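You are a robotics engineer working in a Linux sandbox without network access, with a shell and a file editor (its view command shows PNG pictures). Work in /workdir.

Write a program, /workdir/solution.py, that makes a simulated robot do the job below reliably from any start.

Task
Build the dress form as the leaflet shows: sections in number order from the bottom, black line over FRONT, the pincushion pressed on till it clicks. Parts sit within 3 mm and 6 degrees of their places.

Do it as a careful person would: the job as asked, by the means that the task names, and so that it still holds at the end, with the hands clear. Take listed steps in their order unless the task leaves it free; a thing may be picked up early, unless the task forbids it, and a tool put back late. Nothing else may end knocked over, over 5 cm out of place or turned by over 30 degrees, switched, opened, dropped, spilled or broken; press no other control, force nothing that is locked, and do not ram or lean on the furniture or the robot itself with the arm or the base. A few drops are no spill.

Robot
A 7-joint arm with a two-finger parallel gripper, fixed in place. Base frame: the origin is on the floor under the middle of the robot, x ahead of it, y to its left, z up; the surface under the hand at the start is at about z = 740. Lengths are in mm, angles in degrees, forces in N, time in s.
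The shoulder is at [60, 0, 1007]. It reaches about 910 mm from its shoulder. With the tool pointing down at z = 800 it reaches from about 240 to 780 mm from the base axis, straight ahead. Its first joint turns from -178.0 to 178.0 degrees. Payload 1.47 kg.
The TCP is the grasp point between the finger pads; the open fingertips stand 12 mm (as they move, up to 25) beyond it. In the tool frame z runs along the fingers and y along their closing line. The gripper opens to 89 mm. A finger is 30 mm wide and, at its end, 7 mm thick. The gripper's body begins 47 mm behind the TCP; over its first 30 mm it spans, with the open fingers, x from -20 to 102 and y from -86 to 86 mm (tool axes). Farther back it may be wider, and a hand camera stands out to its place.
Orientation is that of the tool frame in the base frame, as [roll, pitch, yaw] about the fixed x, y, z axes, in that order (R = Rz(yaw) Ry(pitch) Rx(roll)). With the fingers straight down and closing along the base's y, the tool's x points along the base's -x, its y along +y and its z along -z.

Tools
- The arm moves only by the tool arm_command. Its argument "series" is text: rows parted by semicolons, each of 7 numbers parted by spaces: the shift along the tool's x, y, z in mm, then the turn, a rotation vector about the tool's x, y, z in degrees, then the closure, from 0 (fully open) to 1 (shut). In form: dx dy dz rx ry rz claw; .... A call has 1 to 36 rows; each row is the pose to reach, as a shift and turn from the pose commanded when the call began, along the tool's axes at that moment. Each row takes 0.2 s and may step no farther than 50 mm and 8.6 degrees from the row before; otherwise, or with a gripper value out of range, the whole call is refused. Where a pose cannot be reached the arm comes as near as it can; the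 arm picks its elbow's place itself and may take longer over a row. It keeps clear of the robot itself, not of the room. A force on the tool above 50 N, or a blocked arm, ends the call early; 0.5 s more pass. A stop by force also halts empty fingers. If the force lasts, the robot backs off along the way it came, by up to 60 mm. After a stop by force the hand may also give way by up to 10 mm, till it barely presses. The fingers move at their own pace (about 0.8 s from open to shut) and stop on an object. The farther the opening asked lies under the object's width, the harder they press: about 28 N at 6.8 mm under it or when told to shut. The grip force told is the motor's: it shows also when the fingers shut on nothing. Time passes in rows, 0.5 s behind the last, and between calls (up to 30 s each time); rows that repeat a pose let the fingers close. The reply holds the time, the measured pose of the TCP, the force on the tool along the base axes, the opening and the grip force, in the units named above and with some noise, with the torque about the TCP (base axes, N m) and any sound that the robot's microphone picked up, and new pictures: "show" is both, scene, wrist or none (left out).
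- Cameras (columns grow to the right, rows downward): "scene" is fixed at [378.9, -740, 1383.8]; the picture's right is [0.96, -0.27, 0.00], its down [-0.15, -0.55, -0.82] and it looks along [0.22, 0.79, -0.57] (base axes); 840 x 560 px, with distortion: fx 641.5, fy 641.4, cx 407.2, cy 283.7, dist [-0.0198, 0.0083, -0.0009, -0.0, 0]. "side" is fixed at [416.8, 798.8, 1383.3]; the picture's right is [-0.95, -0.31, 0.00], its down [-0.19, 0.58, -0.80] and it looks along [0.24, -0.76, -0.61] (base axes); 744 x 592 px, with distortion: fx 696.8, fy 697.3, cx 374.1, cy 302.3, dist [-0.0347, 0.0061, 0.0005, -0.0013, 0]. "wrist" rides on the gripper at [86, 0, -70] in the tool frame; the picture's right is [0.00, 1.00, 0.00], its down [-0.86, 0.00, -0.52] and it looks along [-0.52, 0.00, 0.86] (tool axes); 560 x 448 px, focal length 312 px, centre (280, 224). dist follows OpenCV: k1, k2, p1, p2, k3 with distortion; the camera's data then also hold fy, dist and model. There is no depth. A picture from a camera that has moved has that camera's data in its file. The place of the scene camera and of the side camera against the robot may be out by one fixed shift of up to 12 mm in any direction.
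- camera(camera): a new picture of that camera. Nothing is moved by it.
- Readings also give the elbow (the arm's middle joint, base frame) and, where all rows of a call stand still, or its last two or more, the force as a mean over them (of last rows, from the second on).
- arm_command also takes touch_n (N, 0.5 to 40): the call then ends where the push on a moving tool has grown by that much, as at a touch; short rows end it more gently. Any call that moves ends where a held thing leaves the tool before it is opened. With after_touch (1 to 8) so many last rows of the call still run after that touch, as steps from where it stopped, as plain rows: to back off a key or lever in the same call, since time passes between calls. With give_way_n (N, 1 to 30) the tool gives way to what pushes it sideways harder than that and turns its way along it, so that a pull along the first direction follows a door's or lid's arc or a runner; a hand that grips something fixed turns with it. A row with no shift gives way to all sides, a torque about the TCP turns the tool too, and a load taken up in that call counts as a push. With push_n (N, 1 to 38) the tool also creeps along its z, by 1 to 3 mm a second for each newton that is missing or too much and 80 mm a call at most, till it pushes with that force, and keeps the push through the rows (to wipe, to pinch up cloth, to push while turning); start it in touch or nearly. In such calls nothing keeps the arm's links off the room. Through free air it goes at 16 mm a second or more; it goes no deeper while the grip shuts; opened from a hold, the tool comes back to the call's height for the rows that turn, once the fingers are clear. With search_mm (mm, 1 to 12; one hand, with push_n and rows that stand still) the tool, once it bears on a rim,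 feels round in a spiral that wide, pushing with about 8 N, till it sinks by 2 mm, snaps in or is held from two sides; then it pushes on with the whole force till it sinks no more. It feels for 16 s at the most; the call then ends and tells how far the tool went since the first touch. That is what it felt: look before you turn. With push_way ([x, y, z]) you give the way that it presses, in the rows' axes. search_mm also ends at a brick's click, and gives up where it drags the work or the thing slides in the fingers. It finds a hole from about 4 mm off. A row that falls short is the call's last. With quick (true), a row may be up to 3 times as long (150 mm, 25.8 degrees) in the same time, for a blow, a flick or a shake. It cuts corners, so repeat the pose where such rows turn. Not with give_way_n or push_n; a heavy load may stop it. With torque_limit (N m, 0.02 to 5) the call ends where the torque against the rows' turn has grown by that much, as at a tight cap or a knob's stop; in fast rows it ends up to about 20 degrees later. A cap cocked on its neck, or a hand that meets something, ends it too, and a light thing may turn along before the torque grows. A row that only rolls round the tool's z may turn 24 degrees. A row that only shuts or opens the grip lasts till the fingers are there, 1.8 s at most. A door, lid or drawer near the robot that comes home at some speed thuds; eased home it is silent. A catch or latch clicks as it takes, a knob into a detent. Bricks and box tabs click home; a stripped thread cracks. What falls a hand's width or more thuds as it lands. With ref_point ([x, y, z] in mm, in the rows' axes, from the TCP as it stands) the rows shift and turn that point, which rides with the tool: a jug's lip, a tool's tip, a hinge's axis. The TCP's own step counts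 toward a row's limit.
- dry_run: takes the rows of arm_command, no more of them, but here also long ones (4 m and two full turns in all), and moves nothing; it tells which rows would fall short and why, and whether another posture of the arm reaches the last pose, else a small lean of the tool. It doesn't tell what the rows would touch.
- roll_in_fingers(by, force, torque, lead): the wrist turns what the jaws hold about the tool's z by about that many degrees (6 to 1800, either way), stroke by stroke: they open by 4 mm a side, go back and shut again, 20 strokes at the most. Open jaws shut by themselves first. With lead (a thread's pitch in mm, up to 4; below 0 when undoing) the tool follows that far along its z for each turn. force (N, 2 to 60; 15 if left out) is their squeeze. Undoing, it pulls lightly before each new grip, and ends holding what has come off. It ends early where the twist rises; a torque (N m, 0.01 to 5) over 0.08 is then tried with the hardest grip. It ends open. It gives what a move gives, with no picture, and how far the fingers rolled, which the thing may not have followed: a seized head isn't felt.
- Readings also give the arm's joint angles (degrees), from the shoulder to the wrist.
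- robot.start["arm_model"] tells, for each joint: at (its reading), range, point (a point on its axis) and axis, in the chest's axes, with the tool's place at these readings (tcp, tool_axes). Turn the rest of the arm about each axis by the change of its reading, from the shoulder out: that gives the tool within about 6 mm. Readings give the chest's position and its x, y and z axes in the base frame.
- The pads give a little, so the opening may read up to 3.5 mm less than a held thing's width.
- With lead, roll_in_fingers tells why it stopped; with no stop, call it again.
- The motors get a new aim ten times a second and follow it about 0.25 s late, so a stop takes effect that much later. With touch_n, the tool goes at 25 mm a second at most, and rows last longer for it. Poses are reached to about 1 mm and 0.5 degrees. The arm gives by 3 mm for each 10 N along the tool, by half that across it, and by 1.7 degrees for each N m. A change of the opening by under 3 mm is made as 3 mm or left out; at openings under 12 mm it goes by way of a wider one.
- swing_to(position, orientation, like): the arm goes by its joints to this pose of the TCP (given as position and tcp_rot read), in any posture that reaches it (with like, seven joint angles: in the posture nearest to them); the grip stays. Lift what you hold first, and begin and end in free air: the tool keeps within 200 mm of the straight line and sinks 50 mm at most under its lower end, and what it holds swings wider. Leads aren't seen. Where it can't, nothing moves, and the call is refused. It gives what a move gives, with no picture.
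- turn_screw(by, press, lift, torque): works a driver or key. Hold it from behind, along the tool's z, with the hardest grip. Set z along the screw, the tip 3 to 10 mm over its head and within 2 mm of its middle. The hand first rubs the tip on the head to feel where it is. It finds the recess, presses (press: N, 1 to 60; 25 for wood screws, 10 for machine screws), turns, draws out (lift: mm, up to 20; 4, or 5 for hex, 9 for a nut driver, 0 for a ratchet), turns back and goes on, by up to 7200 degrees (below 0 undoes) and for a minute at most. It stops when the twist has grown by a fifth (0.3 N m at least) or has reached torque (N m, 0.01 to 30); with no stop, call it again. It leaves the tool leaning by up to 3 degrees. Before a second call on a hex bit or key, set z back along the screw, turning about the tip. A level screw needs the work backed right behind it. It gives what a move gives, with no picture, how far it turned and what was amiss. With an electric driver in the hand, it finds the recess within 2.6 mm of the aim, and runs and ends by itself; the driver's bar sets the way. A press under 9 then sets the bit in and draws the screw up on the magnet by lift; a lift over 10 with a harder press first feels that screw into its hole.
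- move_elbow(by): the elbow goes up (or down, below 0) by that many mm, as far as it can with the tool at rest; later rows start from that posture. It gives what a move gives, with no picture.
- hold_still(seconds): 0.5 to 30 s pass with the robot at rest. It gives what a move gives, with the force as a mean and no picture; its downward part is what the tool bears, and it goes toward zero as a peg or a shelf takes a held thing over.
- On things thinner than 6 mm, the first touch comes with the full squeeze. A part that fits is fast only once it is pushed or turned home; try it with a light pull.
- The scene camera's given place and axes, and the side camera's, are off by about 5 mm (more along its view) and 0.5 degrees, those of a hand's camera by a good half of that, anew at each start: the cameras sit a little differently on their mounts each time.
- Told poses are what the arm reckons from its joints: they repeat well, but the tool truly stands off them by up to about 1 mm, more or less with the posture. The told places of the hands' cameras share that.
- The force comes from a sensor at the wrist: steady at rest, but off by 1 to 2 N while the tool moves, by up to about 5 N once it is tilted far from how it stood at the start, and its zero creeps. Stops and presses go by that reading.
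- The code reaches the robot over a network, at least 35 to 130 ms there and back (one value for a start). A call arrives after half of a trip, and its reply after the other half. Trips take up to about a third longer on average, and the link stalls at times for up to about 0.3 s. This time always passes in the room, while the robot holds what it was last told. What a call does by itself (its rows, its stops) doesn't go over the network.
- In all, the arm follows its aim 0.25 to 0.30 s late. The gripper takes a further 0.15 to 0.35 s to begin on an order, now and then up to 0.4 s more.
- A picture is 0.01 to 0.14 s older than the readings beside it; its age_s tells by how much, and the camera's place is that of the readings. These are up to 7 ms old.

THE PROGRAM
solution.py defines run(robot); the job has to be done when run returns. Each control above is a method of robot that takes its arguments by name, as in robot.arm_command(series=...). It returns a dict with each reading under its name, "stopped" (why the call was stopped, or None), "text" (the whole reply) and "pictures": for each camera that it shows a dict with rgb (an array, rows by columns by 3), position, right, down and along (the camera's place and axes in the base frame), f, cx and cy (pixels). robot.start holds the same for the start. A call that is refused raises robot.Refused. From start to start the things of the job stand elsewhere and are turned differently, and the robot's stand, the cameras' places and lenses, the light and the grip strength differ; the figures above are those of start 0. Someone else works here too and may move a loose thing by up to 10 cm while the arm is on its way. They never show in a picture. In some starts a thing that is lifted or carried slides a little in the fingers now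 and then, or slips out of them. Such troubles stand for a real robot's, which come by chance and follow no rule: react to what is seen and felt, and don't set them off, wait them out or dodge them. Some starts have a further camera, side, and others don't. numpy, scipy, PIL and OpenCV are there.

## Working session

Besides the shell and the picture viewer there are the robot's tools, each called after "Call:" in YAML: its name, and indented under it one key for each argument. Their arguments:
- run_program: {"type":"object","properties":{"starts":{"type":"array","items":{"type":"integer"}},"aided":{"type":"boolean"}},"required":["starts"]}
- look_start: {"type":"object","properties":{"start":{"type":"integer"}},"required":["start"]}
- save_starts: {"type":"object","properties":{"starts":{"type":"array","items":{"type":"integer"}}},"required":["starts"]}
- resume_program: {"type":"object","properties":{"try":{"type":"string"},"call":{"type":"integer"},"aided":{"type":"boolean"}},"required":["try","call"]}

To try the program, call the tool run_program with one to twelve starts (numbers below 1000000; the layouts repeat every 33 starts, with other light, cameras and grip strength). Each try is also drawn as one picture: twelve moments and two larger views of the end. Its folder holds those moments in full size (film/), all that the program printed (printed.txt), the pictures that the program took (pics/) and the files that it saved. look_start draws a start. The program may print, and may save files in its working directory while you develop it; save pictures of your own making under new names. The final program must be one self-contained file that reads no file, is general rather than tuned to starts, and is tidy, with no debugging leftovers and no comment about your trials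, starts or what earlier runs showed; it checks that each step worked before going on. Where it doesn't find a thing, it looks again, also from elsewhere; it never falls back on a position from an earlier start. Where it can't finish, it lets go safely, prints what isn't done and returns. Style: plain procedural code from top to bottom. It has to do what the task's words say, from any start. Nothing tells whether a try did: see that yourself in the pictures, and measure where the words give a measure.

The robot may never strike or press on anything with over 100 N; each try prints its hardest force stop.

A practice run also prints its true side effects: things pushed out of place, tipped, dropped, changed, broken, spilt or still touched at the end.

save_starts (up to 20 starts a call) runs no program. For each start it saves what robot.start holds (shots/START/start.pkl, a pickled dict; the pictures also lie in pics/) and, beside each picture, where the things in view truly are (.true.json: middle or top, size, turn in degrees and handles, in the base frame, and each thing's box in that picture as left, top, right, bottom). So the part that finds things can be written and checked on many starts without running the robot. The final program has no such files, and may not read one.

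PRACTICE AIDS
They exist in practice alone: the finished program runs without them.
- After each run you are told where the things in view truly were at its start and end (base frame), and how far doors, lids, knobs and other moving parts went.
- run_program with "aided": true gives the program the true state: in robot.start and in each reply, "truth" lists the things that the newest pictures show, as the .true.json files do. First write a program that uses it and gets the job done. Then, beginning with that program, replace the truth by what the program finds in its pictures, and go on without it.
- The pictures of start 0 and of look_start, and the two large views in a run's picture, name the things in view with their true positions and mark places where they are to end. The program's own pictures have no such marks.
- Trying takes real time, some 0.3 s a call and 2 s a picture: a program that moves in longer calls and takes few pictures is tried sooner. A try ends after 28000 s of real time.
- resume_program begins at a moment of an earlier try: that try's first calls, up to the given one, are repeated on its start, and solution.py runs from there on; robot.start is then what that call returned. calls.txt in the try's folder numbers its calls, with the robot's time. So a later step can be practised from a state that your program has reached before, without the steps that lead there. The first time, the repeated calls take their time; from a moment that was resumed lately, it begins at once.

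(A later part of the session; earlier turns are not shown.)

```bash
cd /workdir; cat runs/012_start13/log.txt | cut -c1-200
```

```text
31 55 aside waist
46 84 load waist 0.89 [-0.12 -0.53 -0.11] [0.00 0.05 -0.17]
50 89 load waist 0.90 [0.18 -0.06 -0.21] [-0.09 -0.13 0.24]
55 100 aside rib
76 128 load rib 0.87 [0.89 -0.03 -0.25] [-0.11 0.37 -0.31]
79 132 load rib 0.84 [0.45 -0.34 0.11] [0.11 0.01 0.11]
84 142 aside neck
97 166 load neck 0.84 [-0.34 -0.60 -0.48] [0.07 0.24 0.40]
100 170 load neck 0.87 [0.13 0.22 0.44] [0.15 0.01 0.71]
105 181 aside ring
121 204 load ring 0.69 [-0.44 -0.24 0.49] [0.56 -0.01 -0.10]
123 209 load ring 0.73 [-0.50 0.39 0.56] [-0.66 0.49 -0.00]
128 219 aside pincushion
148 249 load pincushion 0.85 [-0.10 -0.13 0.28] [0.05 -0.47 0.25]
150 252 load pincushion 0.81 [-0.02 -0.08 0.05] [-0.04 -0.58 0.29]
175 288 load post 0.66 [-1.03 0.25 0.79] [-0.24 0.38 -0.50]
178 292 load post 0.73 [-0.11 -0.24 -0.51] [-0.04 -0.17 -0.20]
178 292 form foot 0.92 [-0.05 0.06] 0.03 [0.07 0.03 0.02] [0.00 0.00 0.03]
180 294 load post 0.75 [0.67 -0.09 -0.14] [-0.14 0.06 -0.35]
187 302 mate post 16.21 [-0.43 -0.33] [-0.10 0.00 0.00]
190 305 load post 0.71 [0.29 -0.00 0.28] [-0.00 -0.04 -0.19]
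190 305 form foot 0.92 [0.07 -0.20] 0.01 [-0.21 0.00 0.02] [0.00 0.00 0.01]
192 308 load post 0.70 [0.48 0.10 -0.39] [-0.10 0.05 -0.16]
199 318 mate post 0.03 [-0.58 0.29] [-0.20 0.70 -0.60]
203 323 seated post 0.74 [0.48 -0.46 0.47] [-0.18 -0.28 -0.26]
219 345 load plate 0.70 [0.03 -0.20 0.17] [0.03 -0.02 -0.05]
221 350 load plate 0.81 [-0.94 -0.08 0.00] [-0.07 -0.12 0.11]
221 350 form post 0.71 [0.16 0.13] 0.04 [-0.06 -0.00 0.00] [-0.00 -0.00 -0.07]
223 352 load plate 0.84 [0.49 0.10 -0.19] [-0.03 0.27 0.04]
230 362 mate plate -1.99 [0.09 -0.25] [0.00 -0.20 0.20]
234 367 seated plate 0.89 [1.00 0.33 -1.64] [0.08 -0.55 0.28]
257 394 load seat 0.88 [0.71 -0.27 -0.77] [-0.22 0.02 0.07]
259 400 load seat 0.80 [2.72 0.26 -3.12] [0.77 -3.36 -1.41]
259 400 form plate 0.56 [-0.01 -0.03] -0.43 [0.06 -0.01 -0.02] [-0.00 0.00 -0.70]
261 402 load seat 0.84 [0.48 0.15 -0.06] [-0.01 0.14 -0.04]
268 411 mate seat -1.72 [-0.06 0.39] [0.10 -0.40 0.00]
272 416 seated seat 0.84 [0.47 -0.29 -1.00] [-0.57 -0.56 0.08]
292 449 load hip 0.84 [0.39 0.07 -0.51] [0.03 -0.01 -0.06]
295 455 load hip 0.82 [0.07 -0.18 -0.11] [0.17 0.01 0.05]
295 455 form seat 0.66 [0.14 0.02] 0.30 [0.07 -0.35 -0.02] [0.00 0.00 0.36]
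297 458 load hip 0.83 [0.26 -0.06 -0.23] [-0.01 0.09 -0.00]
304 466 mate hip -1.45 [0.29 0.22] [-0.10 -0.40 0.70]
308 471 seated hip 0.87 [-0.49 0.23 -1.51] [0.25 0.20 -0.15]
321 491 load haunch 0.82 [0.09 -0.22 -0.49] [0.05 0.15 0.04]
323 496 load haunch 0.84 [0.49 0.01 0.24] [0.16 0.16 -0.08]
323 496 form hip 0.58 [-0.43 0.32] 0.11 [0.44 0.35 -0.03] [0.00 0.00 -0.06]
325 499 load haunch 0.85 [0.15 -0.02 -0.21] [0.04 -0.03 -0.06]
332 507 mate haunch -2.09 [-0.50 0.23] [0.20 -0.40 0.30]
336 513 seated haunch 0.77 [-0.16 -0.15 -1.25] [0.40 -0.53 -0.43]
350 534 load belly 0.92 [0.21 0.37 -0.33] [0.76 0.30 -0.09]
353 539 load belly 0.86 [-0.67 0.25 0.63] [-0.10 -0.15 0.31]
353 539 form haunch 0.60 [0.23 -0.58] 0.72 [-0.55 -0.12 -0.01] [0.00 0.00 0.90]
355 542 load belly 0.86 [0.62 -0.15 -0.33] [0.10 0.01 -0.22]
357 546 mate belly -2.03 [0.09 -0.12] [0.20 -0.40 0.20]
361 552 seated belly 0.74 [-0.40 -0.31 -1.21] [0.66 0.89 0.50]
381 575 load waist 0.90 [0.47 -0.19 -0.46] [-0.12 0.07 0.31]
383 580 load waist 0.87 [0.47 0.28 0.04] [0.04 0.12 -0.03]
383 580 form belly 0.50 [-0.12 0.53] -0.94 [0.79 0.11 -0.02] [0.00 -0.00 -1.03]
385 582 load waist 0.88 [-0.21 -0.20 0.26] [-0.02 0.08 -0.06]
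392 591 mate waist -1.80 [-0.05 0.40] [0.30 -0.10 0.60]
396 596 seated waist 0.66 [0.09 -0.38 -1.48] [-0.83 -0.57 -0.33]
414 623 load midriff 0.83 [0.19 0.27 -0.25] [-0.39 0.02 -0.14]
416 629 load midriff 0.86 [0.30 -0.12 0.19] [0.63 -0.14 0.13]
416 629 form waist 0.54 [-0.04 0.14] 0.22 [0.19 -0.08 -0.01] [-0.00 -0.00 -0.28]
418 632 load midriff 0.85 [0.05 -0.13 0.21] [-0.04 0.24 -0.09]
425 640 mate midriff -2.14 [-0.49 0.11] [0.00 -0.10 0.40]
429 646 seated midriff 0.73 [-0.04 -0.61 -1.17] [-0.45 -1.05 -0.06]
448 669 load rib 0.83 [0.08 -0.14 -0.52] [-0.42 0.13 0.33]
451 674 load rib 0.79 [-0.54 -0.34 0.41] [0.04 -0.17 0.08]
451 674 form midriff 0.57 [0.32 -0.59] 0.24 [-0.84 -0.21 -0.02] [-0.00 0.00 -0.36]
453 677 load rib 0.78 [0.11 0.21 -0.65] [0.05 0.04 -0.16]
460 686 mate rib -3.67 [-0.55 0.43] [0.10 -0.20 -0.20]
464 691 seated rib 0.87 [0.60 0.76 -1.61] [0.41 0.24 -0.24]
485 718 load bust 0.95 [-0.12 -0.39 -0.42] [-0.02 0.05 0.28]
488 724 load bust 0.88 [0.59 0.55 0.23] [0.20 0.07 0.13]
488 724 form rib 0.50 [-0.46 0.31] 0.34 [0.76 0.49 -0.02] [-0.00 -0.00 0.39]
490 727 load bust 0.89 [0.26 -0.28 -0.09] [0.08 0.11 -0.09]
497 735 mate bust -2.08 [-0.46 -0.14] [0.00 -0.20 0.60]
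501 741 seated bust 0.86 [-0.51 0.20 -2.20] [0.29 0.16 0.48]
515 768 load chest 0.93 [0.92 -1.61 1.46] [-3.33 0.02 0.85]
517 773 load chest 0.93 [-0.32 -0.04 0.17] [-0.44 -0.36 0.15]
517 773 form bust 0.52 [0.24 -0.71] 0.84 [-0.99 -0.04 -0.03] [0.00 0.00 0.95]
519 776 load chest 0.91 [-0.13 0.14 -0.02] [-0.00 0.21 -0.03]
526 784 mate chest -2.21 [0.32 -0.24] [-0.20 -0.20 1.90]
530 790 seated chest 0.90 [-0.04 -0.17 -2.14] [0.17 0.08 0.29]
547 817 load shoulder 0.81 [0.42 -0.51 -0.27] [0.03 0.25 0.24]
550 823 load shoulder 0.79 [-0.52 -0.14 1.07] [-1.76 -0.16 0.35]
550 823 form chest 0.55 [-0.09 -0.11] -0.14 [-0.06 -0.04 -0.03] [0.01 0.00 -0.34]
552 826 load shoulder 0.76 [-0.37 -0.15 -0.14] [-0.03 0.04 -0.12]
559 834 mate shoulder -2.59 [0.30 -0.23] [0.00 -0.30 1.10]
563 840 seated shoulder 0.77 [-0.14 -0.49 -2.04] [-0.05 0.55 -0.26]
578 862 load neck 0.88 [-0.19 -0.63 0.19] [0.03 0.16 0.32]
581 867 load neck 0.80 [0.31 0.15 0.19] [0.07 0.00 0.54]
581 867 form shoulder 0.57 [-0.06 0.68] 0.46 [0.94 -0.09 -0.01] [0.00 -0.00 0.72]
583 870 load neck 0.77 [-0.13 0.14 -0.36] [-0.12 0.16 0.45]
590 877 mate neck 1.21 [-0.49 0.41] [0.10 -0.50 0.40]
594 883 seated neck 0.85 [0.09 0.05 -1.85] [-0.21 -0.13 0.20]
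614 910 load ring 0.75 [-1.04 -0.28 0.69] [0.09 -0.02 -0.02]
617 915 load ring 0.80 [-0.79 0.32 0.56] [-0.20 -0.00 0.02]
617 915 form neck 0.76 [0.15 -0.27] -0.15 [-0.75 0.08 -0.00] [-0.00 -0.00 -0.58]
619 918 load ring 0.79 [0.55 -0.09 -0.10] [0.10 -0.06 0.08]
626 928 mate ring -3.45 [-0.16 0.20] [0.30 0.00 0.90]
630 934 seated ring 0.52 [1.30 -0.06 -2.09] [-0.57 -5.10 0.76]
647 955 load pincushion 0.86 [-0.86 -0.66 0.54] [-0.16 -0.24 -0.04]
650 959 load pincushion 0.81 [-0.23 0.59 -0.16] [-0.92 -0.07 0.44]
650 959 form ring 0.57 [0.19 -0.25] 0.39 [0.75 0.05 -0.01] [-0.00 0.00 0.39]
652 962 load pincushion 0.81 [0.15 0.04 -0.47] [1.91 -1.86 0.38]
659 971 mate pincushion -0.84 [-0.57 -0.28] [0.10 -0.10 1.50]
660 972 press [498.10 -22.40 1052.30] [0.30 -0.30 2.70] 33.90 []
661 973 press [497.90 -22.80 1052.20] [0.40 0.00 4.50] 33.90 []
662 973 press [498.70 -22.50 1052.00] [0.10 0.00 6.00] 33.90 []
663 974 press [499.40 -23.00 1051.70] [-0.10 0.00 7.20] 33.90 []
664 975 press [499.30 -22.70 1051.70] [0.10 -0.10 7.50] 33.90 []
665 976 press [499.10 -23.10 1051.60] [0.00 -0.10 8.90] 33.90 []
666 977 press [499.30 -22.70 1051.60] [-0.10 -0.30 10.30] 33.90 []
667 978 press [499.50 -23.20 1051.50] [-0.20 -0.10 11.80] 33.90 []
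668 978 press [499.60 -23.00 1051.40] [-0.30 -0.20 13.00] 33.90 []
669 979 press [499.80 -23.50 1051.50] [-0.20 -0.10 14.70] 33.90 []
670 980 press [499.60 -23.20 1051.50] [-0.20 -0.30 16.10] 33.90 []
671 981 press [499.60 -23.40 1051.40] [-0.20 -0.10 17.60] 33.90 []
672 982 press [499.70 -23.50 1051.30] [-0.30 -0.20 18.90] 33.90 []
673 983 press [500.20 -23.30 1050.10] [-0.50 -0.20 19.00] 33.90 ['heard: snap']
674 984 press [500.30 -23.60 1049.20] [-0.40 -0.30 19.30] 33.90 []
675 984 press [500.20 -23.70 1048.80] [-0.30 -0.30 18.90] 33.90 []
679 991 seated pincushion 0.84 [-0.21 0.67 -2.05] [1.17 -0.91 -2.13]
```

View /workdir/runs/012_start13/film.png

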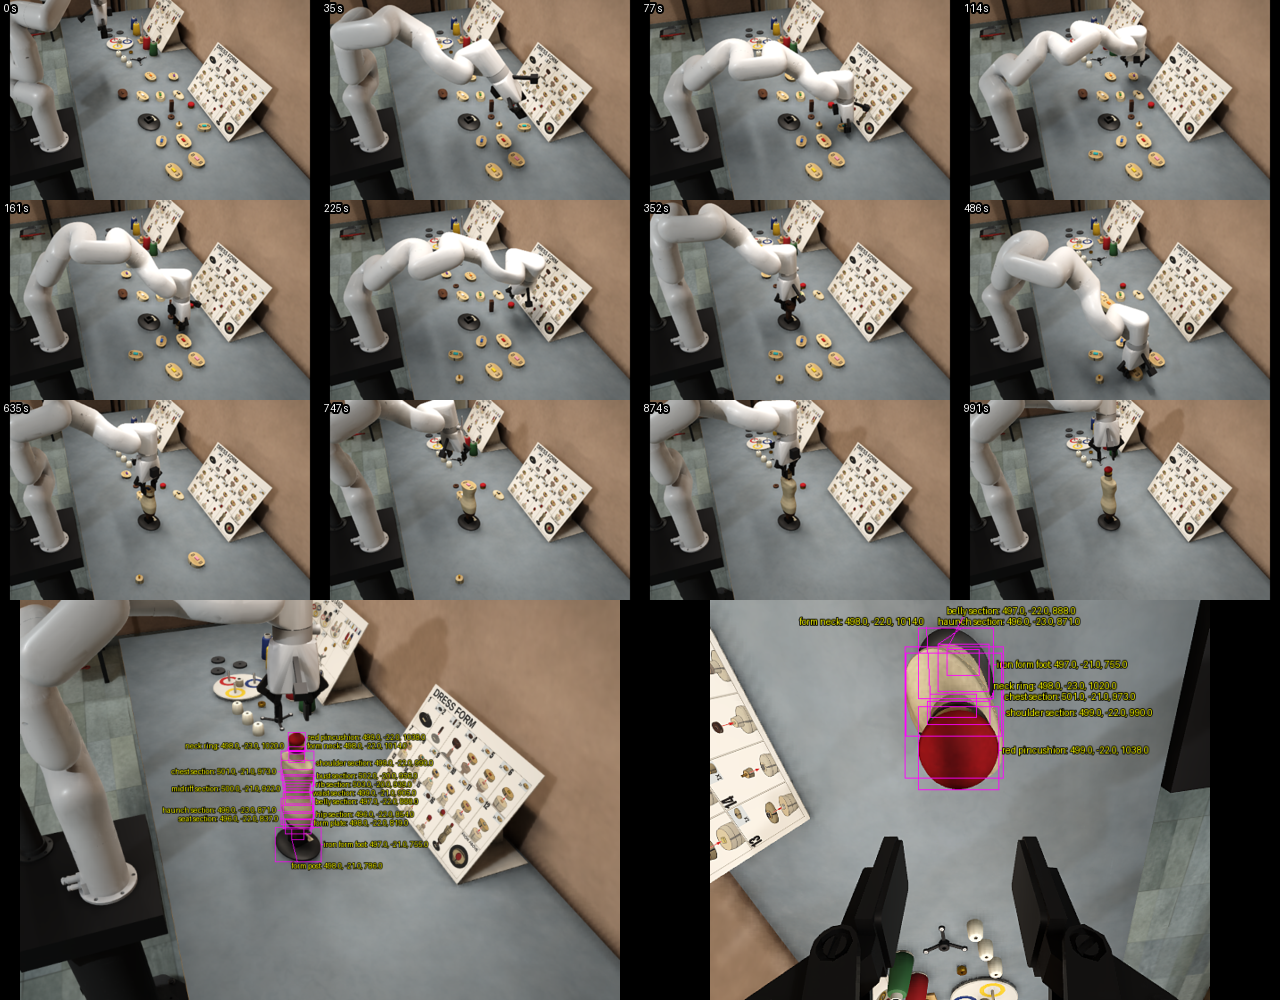

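```bash
cd /workdir; wc -l src/*.py dbg.py mk.sh; cat mk.sh; cat dbg.py; cat src/a_shapes.py
```

```text
  207 src/a_shapes.py
  163 src/b_edges.py
  184 src/c_find.py
  210 src/d_arm.py
  178 src/e_look.py
  169 src/f_hand.py
  172 src/g_job.py
   41 dbg.py
    1 mk.sh
 1325 total
cd /workdir; cat src/[a-z]_*.py dbg.py "$@" > solution.py; python3 -c "import ast;ast.parse(open('solution.py').read())"


import pickle, traceback, time
_LOG = []
def log(*a):
    def f(x):
        if isinstance(x, (float, np.floating)): return '%.2f' % x
        if isinstance(x, (np.ndarray, list, tuple)) and len(x) and not isinstance(x[0], str): return '[' + ' '.join('%.2f' % v for v in x) + ']'
        return str(x)
    _LOG.append('%d %.0f ' % (_W['calls'], _W['w']['reply']['t']) + ' '.join(f(x) for x in a))
_W = dict(calls=0, looks=[])
_print = print
def print(*a): log('PRINT', *a); _print(*a)
_take = take_reading
def take_reading(world, reply):
    _W['w'] = world; _W['calls'] += 'pictures' in reply and reply is not world['robot'].start or reply is not world['robot'].start
    extra = [l for l in reply.get('text', '').split('\n') if l.split(':')[0] not in reply and 'as much as was asked' not in l and l.strip()]
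    try: _take(world, reply)
    finally:
        if extra: log('TEXT', extra)
_look = look
def look(world):
    v = _look(world); r = world['reply']
    _W['looks'].append(dict(call=_W['calls'], pic={k: x for k, x in r['pictures']['wrist'].items() if k != 'rgb'}, tool=world['tool'], opening=world['opening'], truth=r.get('truth'),
                            world={k: (dict(x) if k == 'poses' else x) for k, x in world.items() if k not in ('robot', 'reply')}))
    return v
_run = run
def run(robot):
    t0 = time.process_time()
    sw = robot.swing_to
    def swing(**k):
        try: r = sw(**k)
        except Exception as e: log('REFUSED', _W['w']['joints'], k['like'], e); raise
        d = np.array(r['joint angles']) - k['like']
        if np.linalg.norm(forward(_W['w']['arm'], np.array([k['like']]))[1][0, 3] - r['elbow']) > 25 or abs(d[6]) > 30: log('SWING', _W['w']['joints'], k['like'], d, np.array(r['position']) - k['position'])
        return r
    robot.swing_to = swing
    try: _run(robot)
    except Exception: log('CRASH', traceback.format_exc()); _print(traceback.format_exc()[-700:])
    _print('built', _W['w']['built'], 'cpu', round(time.process_time() - t0))
    open('log.txt', 'w').write('\n'.join(_LOG) + '\n'); pickle.dump(_W['looks'], open('looks.pkl', 'wb'))
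"""Builds the dress form: post into the foot, plate, sections 1 to 10, neck, ring, pincushion.

Every part is found by fitting its outline to the hand camera's pictures. Poses are 4 x 4 matrices in
the base frame, in mm and degrees. A part's origin is at its bottom, on the form's axis; its front is -y.
"""
import cv2
import numpy as np
from scipy.sparse.csgraph import dijkstra
from scipy.spatial import ConvexHull
from scipy.spatial.transform import Rotation

UP = np.array([0.0, 0.0, 1.0])
SECTIONS = ('seat', 'hip', 'haunch', 'belly', 'waist', 'midriff', 'rib', 'bust', 'chest', 'shoulder')
ORDER = ('foot', 'post', 'plate') + SECTIONS + ('neck', 'ring', 'pincushion')

# Half length, depth to the front and depth to the back: at the seams between the sections, and half way up each.
SEAMS = ((39, 24, 26), (42, 25, 29), (43, 26, 31), (39, 25, 27), (33, 23, 22),
         (30, 22, 20), (32, 25, 21), (36, 33, 23), (38, 30, 25), (43, 23, 23))
MIDDLES = ((40.5, 24.5, 27.5), (42.4, 25.5, 30.1), (41.8, 25.5, 27.9), (35.7, 23.8, 24.1), (30.9, 22.3, 20.6),
           (30.5, 23.2, 20.3), (34.0, 29.7, 22.0), (36.8, 32.0, 24.2), (40.8, 26.2, 24.2))
# Each section's tenon against the wood beside it: logarithms of red over green, green over blue, and brightness.
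TENON_COLOURS = np.array([(0.94, -0.16, -0.63), (0.36, 0.37, -0.23), (0.0, 0.73, -0.08), (-0.64, 0.26, -0.47),
                          (-1.09, -0.37, -0.1), (-0.52, -0.78, -0.36), (0.31, -0.95, -0.44), (0.22, -0.43, 0.18),
                          (-0.14, -0.29, 0.38), (-0.1, -0.25, -0.52)])

# How far a fit may move a pose, by shift and by turn.
ON_TABLE = (20, 20, 0.05, 0.05, 0.05, 20)
ROUGHLY_ON_TABLE = (10, 10, 3, 0.3, 0.3, 15)
LOOSE = (8, 8, 3, 8, 8, 12)
IN_HAND = (4, 0.7, 3, 2, 8, 4)
ON_FORM = (1, 1, 0.05, 0.05, 0.05, 2)


# ---------------------------------------------------------------- geometry

def unit(v):
    return v / np.maximum(np.linalg.norm(v, axis=-1, keepdims=True), 1e-9)


def wrap(angle, period=360):
    return (angle + period / 2) % period - period / 2


def heading(angle):
    return np.array([np.cos(np.radians(angle)), np.sin(np.radians(angle)), 0.0])


def bearing(v):
    return np.degrees(np.arctan2(v[..., 1], v[..., 0]))


def frame(position=(0, 0, 0), turn=(0, 0, 0)):
    T = np.eye(4)
    T[:3, :3] = Rotation.from_rotvec(np.array(turn, float), degrees=True).as_matrix()
    T[:3, 3] = position
    return T


def inverse(T):
    return np.linalg.inv(T)


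def carry(T, points):
    return np.asarray(points, float) @ T[:3, :3].T + T[:3, 3]


def turn_of(T):
    return Rotation.from_matrix(T[:3, :3]).as_rotvec(degrees=True)


def tilt_of(T):
    return np.degrees(np.arccos(np.clip(T[2, 2], -1, 1)))


def turned(T, turn, about):
    return frame(about, turn) @ frame(-np.asarray(about, float)) @ T


def levelled(T, z):
    return frame([T[0, 3], T[1, 3], z], bearing(T[:3, 0]) * UP)


# ---------------------------------------------------------------- shapes

def oval(z, half, front=None, back=None, power=2.0, count=64):
    angle = (np.arange(count) + 0.5) * 2 * np.pi / count
    c, s = np.cos(angle), np.sin(angle)
    front = half if front is None else front
    back = front if back is None else back
    r = (np.abs(c) ** power + np.abs(s) ** power) ** (-1 / power)
    return np.c_[half * r * c, np.where(s < 0, front, back) * r * s, np.full(count, z)]


def oblong(z, a, b, x=0.0, y=0.0):
    return np.array([[x + a, y + b, z], [x - a, y + b, z], [x - a, y - b, z], [x + a, y - b, z]], float)


def solid_edges(rings):
    """Edges of a stack of rings: both ends and the normals of the two faces that meet there."""
    here = np.array(rings)
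    ahead = np.roll(here, -1, 1)
    side = unit(np.cross(ahead[1:] - here[:-1], here[1:] - ahead[:-1]))
    lid = np.tile(UP, (1, here.shape[1], 1))
    faces = np.concatenate([-lid, side, lid])
    around = np.stack([here, ahead, faces[:-1], faces[1:]], 2)
    upward = np.stack([here[:-1], here[1:], np.roll(side, 1, 1), side], 2)
    return np.concatenate([around, upward]).reshape(-1, 4, 3)


def marking(points, normal, closed=True):
    normal = np.broadcast_to(normal, points.shape)
    edges = np.stack([points, np.roll(points, -1, 0), normal, normal], 1)
    return edges if closed else edges[:-1]


def black_line(rings, half_width):
    spine = np.array([[0, ring[:, 1].min(), ring[0, 2]] for ring in rings])
    normal = unit(np.cross([1, 0, 0], np.diff(spine, axis=0)))
    side = np.outer(np.broadcast_to(half_width, len(spine)), [1, 0, 0])
    return [marking(spine + way * side, np.r_[normal, normal[-1:]], False) for way in (-1, 1)]


def make_model(solids, marks=(), pitch=1.6, **facts):
    """Points along all edges of some convex solids and of the marks on them, with the solids' bounding planes."""
    groups = [solid_edges(rings) for rings in solids] + list(marks)
    edges = np.concatenate(groups)
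    owner = np.concatenate([np.full(len(group), i) for i, group in enumerate(groups)])
    counts = np.maximum(1, np.round(np.linalg.norm(edges[:, 1] - edges[:, 0], axis=1) / pitch)).astype(int)
    share = np.concatenate([(np.arange(count) + 0.5) / count for count in counts])
    edges, owner = np.repeat(edges, counts, 0), np.repeat(owner, counts)
    clouds = [np.concatenate([ring[::max(1, len(ring) // 24)] for ring in rings]) for rings in solids]
    corners = np.concatenate(clouds)
    middle = (corners.min(0) + corners.max(0)) / 2
    return dict(points=edges[:, 0] + share[:, None] * (edges[:, 1] - edges[:, 0]),
                tangents=unit(edges[:, 1] - edges[:, 0]), normals=edges[:, 2:], owner=owner,
                sharp=((edges[:, 2] * edges[:, 3]).sum(1) < 0.85) | (owner >= len(solids)),
                hulls=[np.unique(np.round(ConvexHull(cloud).equations, 4), axis=0) for cloud in clouds],
                clouds=clouds, corners=corners, middle=middle, radius=np.linalg.norm(corners - middle, axis=1).max(),
                wall=np.array(solids[0]), extent=(corners @ DIRECTIONS.T).max(0), **facts)


def make_models():
    """Facts: colour, the turn after which it looks the same, its height over the part below, how far it slides on."""
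    def tenon(z):
        return [oblong(z, 10, 5.5), oblong(z + 4.5, 10, 5.5), oblong(z + 6, 8.5, 4)]

    def slab(*levels):
        return [oval(*level, power=2.3) for level in levels]

    mortise = marking(oblong(0, 10.3, 5.8), -UP)
    models = {}
    models['foot'] = make_model(
        [[oval(0, 58.8, 46.4), oval(2, 61.5, 49.1), oval(6.7, 61.5, 49.1), oval(11.3, 51.4, 41), oval(12, 40, 32)],
         [oblong(12, 17, 17), oblong(30, 17, 17)]],
        [marking(oblong(30, 10.2, 10.2), UP), marking(oblong(12.4, 18.3, 6.8, y=-27.6), UP)],
        colour='black', period=360, rise=0, lead=0)
    models['post'] = make_model(
        [[oblong(0, 8.6, 8.6), oblong(1.4, 10, 10), oblong(66.6, 10, 10), oblong(68, 8.6, 8.6)]],
        colour='brown', period=90, rise=12, lead=18)
    models['plate'] = make_model(
        [slab((0, 34, 20), (20, 39, 25)), tenon(20)], [marking(oblong(0, 10.3, 10.3), -UP)],
        colour='brown', period=180, rise=56, lead=12)
    for i, name in enumerate(SECTIONS[:-1]):
        rings = slab((0, *SEAMS[i]), (8.5, *MIDDLES[i]), (17, *SEAMS[i + 1]))
        models[name] = make_model([rings, tenon(17)], black_line(rings, 0.06 * MIDDLES[i][0]) + [mortise],
                                  colour='wood', period=360, rise=17 if i else 20, lead=6)
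    rings = slab((0, *SEAMS[-1]), (8.2, 42.1, 21.1, 22), (11, 38.2, 19.7, 20.8), (17, 17, 14, 15))
    models['shoulder'] = make_model(
        [rings, tenon(17)], black_line(rings, [2.6, 2.5, 2.3, 1]) + [marking(rings[-1], UP), mortise],
        colour='wood', period=360, rise=17, lead=6)
    rings = slab((0, 17, 14, 15), (20, 14, 14, 14))
    pin = [oval(20, 3.9, count=24), oval(37, 3.9, count=24), oval(38, 2.9, count=24)]
    models['neck'] = make_model([rings, pin], black_line(rings, 1) + [mortise],
                                colour='wood', period=360, rise=17, lead=6)
    models['ring'] = make_model(
        [[oval(0, 15.4), oval(1.1, 16.5), oval(7.9, 16.5), oval(9, 15.4)]],
        [marking(oval(9, 4.2, count=24), UP), marking(oval(0, 4.2, count=24), -UP)],
        colour='brown', period=0, rise=20, lead=18)
    dome = ((11.8, 16.4), (14.2, 17.1), (17.8, 17.1), (21.2, 15.6), (24, 12.7), (26.1, 8.4), (27, 3.5))
    models['pincushion'] = make_model(
        [[oval(0, 15.8), oval(11.8, 15.8)], [oval(*level) for level in dome]],
        [marking(oval(0, 4.2, count=24), -UP)], colour='red', period=0, rise=9, lead=9)
    sheet = [carry(frame(turn=[0, -60, 0]), oblong(z, 148.5, 210, x=148.5)) for z in (-1, 0)]
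    models['leaflet'] = make_model([sheet], pitch=6)
    models['leaflet']['extent'] = (np.r_[sheet[1], oblong(0, 100, 210, x=100)] @ DIRECTIONS.T).max(0)
    return models


DIRECTIONS = np.array([heading(k * 360 / count) * np.cos(np.radians(rise)) + UP * np.sin(np.radians(rise))
                       for rise, count in ((-90, 1), (-60, 8), (-30, 12), (0, 24), (30, 12), (60, 8), (90, 1))
                       for k in range(count)])
MODELS = make_models()


def finger_reach(opening):
    """How far the fingertips stand beyond the TCP."""
    return np.interp(opening, [0, 18, 36, 53, 71, 89], [25.2, 25.6, 24.9, 22.8, 19.0, 12.7])


def finger_model(opening):
    tip, inner = finger_reach(opening), opening / 2
    solids = []
    for side in (-1, 1):
        solids += [[oblong(z, 15.5, 3.7, y=side * (inner + 3.8)) for z in (tip - 44, tip + 0.5)],
                   [oblong(z, 12, 5, y=side * (inner + 11)) for z in (tip - 45, tip - 17)],
                   [oblong(-58, 21, 30, y=side * (inner / 2 + 36)), oblong(tip - 40, 21, 9, y=side * (inner + 14))]]
    return make_model(solids, pitch=100)
```

```bash
cd /workdir; cat src/b_edges.py src/c_find.py
```

```text
# ---------------------------------------------------------------- fitting outlines to pictures

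def make_view(world, picture, tool, opening):
    told = np.eye(4)
    told[:3, :3] = Rotation.from_matrix(np.array([picture[k] for k in ('right', 'down', 'along')]).T).as_matrix()
    told[:3, 3] = picture['position']
    rgb = cv2.GaussianBlur(picture['rgb'].astype(np.float32), (0, 0), 0.7)
    tone = rgb @ np.array([[0.3, 0.55, 0.15], [1.0, -0.2, -0.8], [-0.4, 0.9, -0.5]], np.float32).T
    return dict(told=told, camera=told @ world['mount'], focal=picture['f'], rgb=rgb, tone=tone,
                centre=np.array([picture['cx'], picture['cy']]) - 0.5, tool=tool, fingers=finger_model(opening))


def project(view, points):
    local = (np.asarray(points) - view['camera'][:3, 3]) @ view['camera'][:3, :3]
    return view['centre'] + view['focal'] * local[..., :2] / np.maximum(local[..., 2:], 1.0)


def on_plane(view, pixels, z):
    camera = view['camera']
    rays = (pixels - view['centre']) / view['focal'] @ camera[:3, :2].T + camera[:3, 2]
    return camera[:3, 3] + rays * (z - camera[2, 3]) / np.minimum(rays[..., 2:], -1e-3)


def in_picture(view, pixels, border=4):
    return np.all((pixels > border) & (pixels < np.array(view['rgb'].shape[1::-1]) - 1 - border), -1)


def sample(image, pixels):
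    flat = pixels.reshape(-1, 2).astype(np.float32)
    padded = np.concatenate([flat, np.zeros((512 - len(flat) % 512, 2), np.float32)]).reshape(-1, 512, 2)
    values = cv2.remap(image, padded, None, cv2.INTER_CUBIC, borderMode=cv2.BORDER_REPLICATE)
    return values.reshape((-1,) + image.shape[2:])[:len(flat)].reshape(pixels.shape[:-1] + image.shape[2:])


def behind(points, eye, planes):
    """Whether a convex solid lies between the points and the eye."""
    distance = np.linalg.norm(eye - points, axis=1)
    rate = unit(eye - points) @ planes[:, :3].T
    crossing = -(points @ planes[:, :3].T + planes[:, 3]) / np.where(np.abs(rate) < 1e-9, 1e-9, rate)
    enter = np.where(rate < 0, crossing, 0).max(1).clip(0)
    leave = np.minimum(np.where(rate >= 0, crossing, 1e9).min(1), distance)
    return leave - enter > 0.6


def unhidden(view, points, others):
    """Which points show in the picture, past the fingers and the other things (pairs of model and pose)."""
    eye = view['camera'][:3, 3]
    seen = in_picture(view, project(view, points))
    for model, T in [(view['fingers'], view['tool'])] + others:
        to_thing = carry(T, model['middle']) - eye
        along = unit(points - eye) @ to_thing
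        near = np.flatnonzero(seen & (to_thing @ to_thing - along ** 2 < model['radius'] ** 2))
        if len(near):
            local = carry(inverse(T), np.vstack([points[near], eye]))
            seen[near] = ~np.any([behind(local[:-1], local[-1], planes) for planes in model['hulls']], 0)
    return seen


def outline(view, model, T, others):
    """The edge points that show, their normals in the picture, and the share of the outline that they make up."""
    eye = carry(inverse(T), view['camera'][:3, 3])
    facing = np.einsum('ik,ijk->ij', unit(eye - model['points']), model['normals'])
    kept = np.flatnonzero((facing.prod(1) < 0) | (model['sharp'] & (facing.min(1) > 0.12)))
    for i, planes in enumerate(model['hulls']):
        kept = kept[~behind(model['points'][kept], eye, planes) | (model['owner'][kept] == i)]
    points = carry(T, model['points'][kept])
    along = project(view, points + model['tangents'][kept] @ T[:3, :3].T) - project(view, points)
    seen = unhidden(view, points, others)
    long = np.linalg.norm(along, axis=1) * np.linalg.norm(eye - model['middle']) > 0.25 * view['focal']
    return points[seen & long], unit(along[seen & long])[:, ::-1] * [1, -1], seen.sum() / max(1, len(seen))


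def find_edges(view, pixels, normals, reach):
    """For each pixel, the offset of the likeliest edge along its normal and how distinct that edge is."""
    steps = np.arange(-reach - 1, reach + 1.01, 0.5)
    at = pixels[:, None] + normals[:, None] * steps[:, None]
    across = normals[:, None, ::-1] * [1, -1]
    profile = sum(sample(view['tone'], at + k * across) for k in (-1, 0, 1)) / 3
    slope = np.linalg.norm(profile[:, 2:] - profile[:, :-2], axis=2) * np.sqrt(80 / (profile[:, 1:-1, 0] + 25))
    before, peak, after = slope[:, :-2], slope[:, 1:-1], slope[:, 2:]
    offset = steps[2:-2] + 0.25 * (before - after) / np.minimum(before - 2 * peak + after, -1e-6)
    is_peak = (peak >= before) & (peak >= after) & (peak > 2.5)
    best = np.arange(len(pixels)), (is_peak * peak / (peak + 10) * np.exp(-(offset / reach) ** 2)).argmax(1)
    return offset[best] * is_peak[best], (peak[best] / (peak[best] + 8)) ** 2 * is_peak[best]


def edge_errors(view, model, T, others, reach):
    """Edge points, pixels of edge shift for each mm that they move, their errors in pixels and their weights."""
    points, normals, _ = outline(view, model, T, others)
    error, weight = find_edges(view, project(view, points), normals, reach)
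    axes = view['camera'][:3, :3]
    local = (points - view['camera'][:3, 3]) @ axes
    rate = np.c_[normals, -(normals * local[:, :2]).sum(1) / local[:, 2]] * view['focal'] / local[:, 2:]
    return points, rate @ axes.T, error, weight / (1 + (error / (0.35 * reach)) ** 2)


def motion_rates(points, rate, about, axes):
    return np.c_[rate @ axes, np.radians(np.cross(points - about, rate)) @ axes]


def fit(views, pieces, T, others, leeway, reaches=(6, 4, 3, 2, 2), axes=np.eye(3)):
    """Moves a rigid group (pairs of model and pose within it) onto its edges; leeway is by shift and by turn."""
    stiffness = 1 / np.square(leeway)
    pivot = carry(pieces[-1][1], pieces[-1][0]['middle'])
    moved = np.zeros(6)
    for reach in reaches:
        matrix, pull = np.diag(stiffness), -stiffness * moved
        placed = [(model, T @ offset) for model, offset in pieces]
        about = carry(T, pivot)
        for view in views:
            for i, (model, pose) in enumerate(placed):
                points, rate, error, weight = edge_errors(view, model, pose, others + placed[i + 1:], reach)
                rates = motion_rates(points, rate, about, axes)
                matrix += rates.T @ (rates * weight[:, None])
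                pull += rates.T @ (weight * error)
        step = np.linalg.solve(matrix, pull)
        moved += step
        T = frame(axes @ step[:3]) @ turned(T, axes @ step[3:], about)
    return T


def support(view, model, T, others):
    """How well the picture's edges bear out a pose (0 to 1), and the share of the outline that shows."""
    points, normals, share = outline(view, model, T, others)
    if len(points) < 15:
        return 0.0, 0.0
    error, weight = find_edges(view, project(view, points), normals, 2)
    return np.mean(np.minimum(1, 5 * weight) * np.exp(-(error / 0.9) ** 2)), share


def calibrate(world, views):
    """Fits how the camera sits on the hand and the table's height, together with the parts that lie on it."""
    names = [name for name in ORDER if name in world['poses'] and tilt_of(world['poses'][name]) < 3]
    for reach in (6, 5, 4, 3, 2, 2):
        matrix = np.diag([0.02] * 3 + [1.0] * 3 + [0.05] + [0.01] * 3 * len(names))
        pull = np.zeros(len(matrix))
        for view in views:
            for i, name in enumerate(names):
                T = world['poses'][name]
                points, rate, error, weight = edge_errors(view, MODELS[name], T, things(world, name), reach)
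                own = motion_rates(points, rate, T[:3, 3], np.eye(3))
                camera = motion_rates(points, rate, view['camera'][:3, 3], view['camera'][:3, :3])
                rates = np.c_[-camera, own[:, [2, 0, 1, 5]]]
                columns = list(range(7)) + [7 + 3 * i, 8 + 3 * i, 9 + 3 * i]
                matrix[np.ix_(columns, columns)] += rates.T @ (rates * weight[:, None])
                pull[columns] += rates.T @ (weight * error)
        step = np.linalg.solve(matrix, pull)
        world['mount'] = world['mount'] @ frame(step[:3], step[3:6])
        world['table'] += step[6]
        for name, (x, y, yaw) in zip(names, step[7:].reshape(-1, 3)):
            world['poses'][name] = levelled(frame([x, y, 0]) @ world['poses'][name] @ frame(turn=yaw * UP), world['table'])
        for view in views:
            view['camera'] = view['told'] @ world['mount']


def things(world, *left_out):
    return [(MODELS[name], T) for name, T in world['poses'].items() if name not in left_out]


def alone(name):
    return [(MODELS[name], np.eye(4))]


# ---------------------------------------------------------------- finding the parts

def over_table(points):
    return (points[..., 0] > 240) & (points[..., 0] < 960) & (points[..., 1] > -560) & (points[..., 1] < 490)


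def colours(world, view):
    """Each pixel's colour against the table's: logarithms of red over green, green over blue, and brightness."""
    if 'colours' not in view:
        mix = np.array([[1, -1, 0], [0, 1, -1], [1 / 3, 1 / 3, 1 / 3]], np.float32)
        logs = np.log(cv2.GaussianBlur(view['rgb'], (0, 0), 0.8) + 4) @ mix.T
        pixels = np.mgrid[8:logs.shape[1]:16, 8:logs.shape[0]:16].reshape(2, -1).T
        points = on_plane(view, pixels, world['table'])
        bare = over_table(points) & unhidden(view, points, things(world))
        values = sample(logs, pixels[bare] if bare.sum() > 20 else pixels)
        warmth = values[:, 0] + values[:, 1]
        view['colours'] = logs - np.median(values[warmth <= np.percentile(warmth, 70)], 0)
    return view['colours']


def colour_mask(world, view, colour):
    """The pixels of one of the parts' colours, with enclosed spots such as digits and tenons filled in."""
    if colour not in view:
        red, yellow, light = np.moveaxis(colours(world, view), 2, 0)
        warmth, balance = red + yellow, yellow - red
        mask = {'wood': (warmth > 0.24) & (balance > 0.03),
                'brown': (red > 0.11) & (red < 0.9) & (balance < -0.07),
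                'red': (red > 0.8) | ((warmth > 0.8) & (light < 0.2)),
                'black': (red > 0.035) & (warmth < 0.36) & (balance > -0.1) & (light < -0.9 + 3.5 * warmth)}[colour]
        mask = cv2.morphologyEx(mask.astype(np.uint8), cv2.MORPH_CLOSE, np.ones((3, 3), np.uint8))
        borders, family = cv2.findContours(mask, cv2.RETR_CCOMP, cv2.CHAIN_APPROX_SIMPLE)
        for i, border in enumerate(borders):
            parent = family[0, i, 3]
            if parent >= 0 and cv2.contourArea(border) < 0.4 * cv2.contourArea(borders[parent]):
                cv2.fillPoly(mask, [border], 1)
        view[colour] = mask > 0
    return view[colour]


def paint(canvas, view, placed, corner=0, scale=1.0):
    for model, T in placed:
        for cloud in model['clouds']:
            pixels = np.clip((project(view, carry(T, cloud)) - corner) * scale, -3000, 3000)
            cv2.fillConvexPoly(canvas, cv2.convexHull(np.round(pixels * 8).astype(np.int32)), 1, shift=3)
    return canvas


def covered(view, placed, grow=0):
    mask = paint(np.zeros(view['rgb'].shape[:2], np.uint8), view, placed)
    return cv2.dilate(mask, np.ones((2 * grow + 1, 2 * grow + 1), np.uint8)) > 0


def tenon_match(world, view, name, T, others):
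    """How well the tenon's colour suits the section (0 to 1); a middling value where it does not show."""
    points = carry(T, np.r_[oblong(23, 6.5, 2), oval(17, 14, 10.5, count=16)])
    if unit(view['camera'][:3, 3] - points[0]) @ T[:3, 2] < 0.35 or not unhidden(view, points, others).all():
        return 0.85
    values = sample(colours(world, view), project(view, points))
    colour = np.median(values[:4], 0) - np.median(values[4:], 0)
    strength = np.clip(TENON_COLOURS @ colour / np.square(TENON_COLOURS).sum(1), 0.6, 1.4)
    distance = np.linalg.norm((colour - strength[:, None] * TENON_COLOURS) * [1, 1, 0.6], axis=1)
    return np.exp(-((distance[SECTIONS.index(name)] - distance.min()) / 0.3) ** 2)


def judge(world, view, name, T):
    """How well a picture bears out a part's pose by edges and colours (0 to 1), and the share of it that shows."""
    model, others = MODELS[name], things(world, name)
    edges, share = support(view, model, T, others)
    if share < 0.3:
        return 0.0, 0.0
    free = ~covered(view, others + [(view['fingers'], view['tool'])], 1)
    inside = covered(view, [(model, T)])
    rim = covered(view, [(model, T)], 5) & ~covered(view, [(model, T)], 3)
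    mask = colour_mask(world, view, model['colour'])
    fill = ((mask & inside & free).sum() + 1) / ((inside & free).sum() + 1)
    spill = (mask & rim & free).sum() / ((rim & free).sum() + 1)
    tenon = tenon_match(world, view, name, T, others) if name in SECTIONS else 1.0
    return edges * min(1.0, fill / 0.8) * (1 - 0.5 * spill) * tenon, share


def verdict(world, views, name, T):
    scores, shares = np.array([judge(world, view, name, T) for view in views]).T
    return (scores * shares ** 2).sum() / max((shares ** 2).sum(), 1e-6)


def resting_turns(name, any_way):
    """Turns that a part may lie in, upright or any way up."""
    period = MODELS[name]['period']
    tilts = [frame()]
    for tilt in range(30, 181, 30) if any_way else ():
        count = max(1, round(period / 40 * np.sin(np.radians(tilt))))
        tilts += [frame(turn=[0, tilt, 0]) @ frame(turn=k * period / count * UP) for k in range(count)]
    return [frame(turn=yaw * UP) @ tilt for i, tilt in enumerate(tilts) for yaw in range(0, 360 if i else period or 1, 15)]


def guesses(world, view, name, seed, evidence, any_way):
    """The poses near a seed pixel whose silhouettes cover the evidence best."""
    model = MODELS[name]
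    distance = np.linalg.norm(on_plane(view, seed, world['table'] + model['middle'][2]) - view['camera'][:3, 3])
    scale = min(1.0, 24 * distance / (model['radius'] * view['focal']))
    half = int(1.5 * scale * model['radius'] * view['focal'] / distance) + 3
    slack = half // 3
    warp = np.c_[scale * np.eye(2), half + slack - scale * seed]
    window = cv2.warpAffine(evidence, warp, (2 * (half + slack),) * 2)
    found = []
    for turn in resting_turns(name, any_way):
        T = turn @ frame(-model['middle'])
        height = world['table'] - carry(T, model['corners'])[:, 2].min()
        shape = paint(np.zeros((2 * half,) * 2, np.uint8), view, [(model, frame(on_plane(view, seed, height)) @ T)],
                      seed - half / scale, scale)
        pattern = 2 * shape.astype(np.float32) - cv2.dilate(shape, np.ones((3, 3), np.uint8))
        _, score, _, at = cv2.minMaxLoc(cv2.matchTemplate(window, pattern, cv2.TM_CCORR))
        place = on_plane(view, seed + (np.array(at) - slack) / scale, height)
        found.append((score / scale ** 2, name, frame(place) @ T))
    return sorted(found, key=lambda guess: -guess[0])[:30 if any_way else 1 if name in SECTIONS else 3]


def settled(world, name, T):
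    """A pose the right way up for parts with two like ends, and level where it lies flat on the table."""
    if name in ('post', 'ring') and T[2, 2] < -0.5:
        T = T @ turned(np.eye(4), [180, 0, 0], MODELS[name]['middle'])
    return levelled(T, world['table']) if tilt_of(T) < 5 and abs(T[2, 3] - world['table']) < 4 else T


def discover(world, view, any_way=False):
    """Tries the parts whose places are not known on every unexplained patch of their colour."""
    for colour in ('wood', 'red', 'black', 'brown'):
        tried = np.zeros(view['rgb'].shape[:2], np.uint8)
        for _ in range(16):
            names = [name for name in ORDER if name not in world['poses'] and MODELS[name]['colour'] == colour]
            if not names:
                break
            free = ~covered(view, things(world) + [(view['fingers'], view['tool'])], 2)
            mask = colour_mask(world, view, colour) & free
            depth = cv2.distanceTransform(np.pad(mask, 1).astype(np.uint8), cv2.DIST_L2, 3)[1:-1, 1:-1]
            depth = cv2.GaussianBlur(depth, (0, 0), 2) * (1 - tried)
            if depth.max() < (12 if colour == 'black' else 3.5):
                break
            seed = np.array(np.unravel_index(depth.argmax(), depth.shape)[::-1], float)
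            cv2.circle(tried, tuple(seed.astype(int)), int(2 * depth.max()), 1, -1)
            if not over_table(on_plane(view, seed, world['table'])):
                continue
            evidence = (2 * mask.astype(np.float32) - 1) * free
            found = [guess for name in names for guess in guesses(world, view, name, seed, evidence, any_way)]
            if not any_way:
                found += [(cover, name, turned(T, 180 * UP, carry(T, MODELS[name]['middle'])))
                          for cover, name, T in found if MODELS[name]['period'] == 360]
            best = (0.5, None, None)
            for cover, name, T in found:
                if cover < 0.8 * max(guess[0] for guess in found) or outline(view, MODELS[name], T, things(world))[2] < 0.75:
                    continue
                T = fit([view], alone(name), T, things(world), LOOSE if any_way else ROUGHLY_ON_TABLE, (4, 3, 2, 2))
                score = judge(world, view, name, T)[0]
                if score > best[0]:
                    best = (score, name, T)
            if best[1]:
                world['poses'][best[1]] = best[2]


def find_leaflet(world, views):
    """Searches for the pale sheet's border, which has paper just inside it and none just outside."""
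    lean = frame(turn=[0, -60, 0])
    border = [(0, y, 1, 0) for y in np.linspace(-200, 200, 14)]
    border += [(x, side * 210, 0, -side) for x in np.linspace(15, 150, 7) for side in (-1, 1)]
    border = np.array(border)
    probes = np.array([carry(lean, np.c_[border[:, :2] + way * border[:, 2:], np.zeros(len(border))]) for way in (7, -7)])
    places = np.mgrid[680:960:5, -280:281:7, 0:1].reshape(3, -1).T + world['table'] * UP
    best = (0, None)
    for yaw in (-6, -3, 0, 3, 6):
        score = np.zeros(len(places))
        for view in views:
            red, yellow, light = np.moveaxis(colours(world, view), 2, 0)
            paper = np.clip((red + yellow) / 0.15, 0, 1) * (red + yellow < 0.45) + np.clip(light / 0.3, -0.5, 1)
            pixels = project(view, places[:, None, None] + carry(frame(turn=yaw * UP), probes))
            seen = in_picture(view, pixels).all(1)
            pixels = pixels.astype(int) * seen[:, None, :, None]
            values = paper[pixels[..., 1], pixels[..., 0]]
            score += (values[:, 0] - values[:, 1]).sum(1)
        if score.max() > best[0]:
            best = (score.max(), frame(places[score.argmax()], yaw * UP))
    if best[0] > 12:
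        world['poses']['leaflet'] = fit(views, alone('leaflet'), best[1], [], (5, 5, 0.1, 0.1, 0.1, 2))
```

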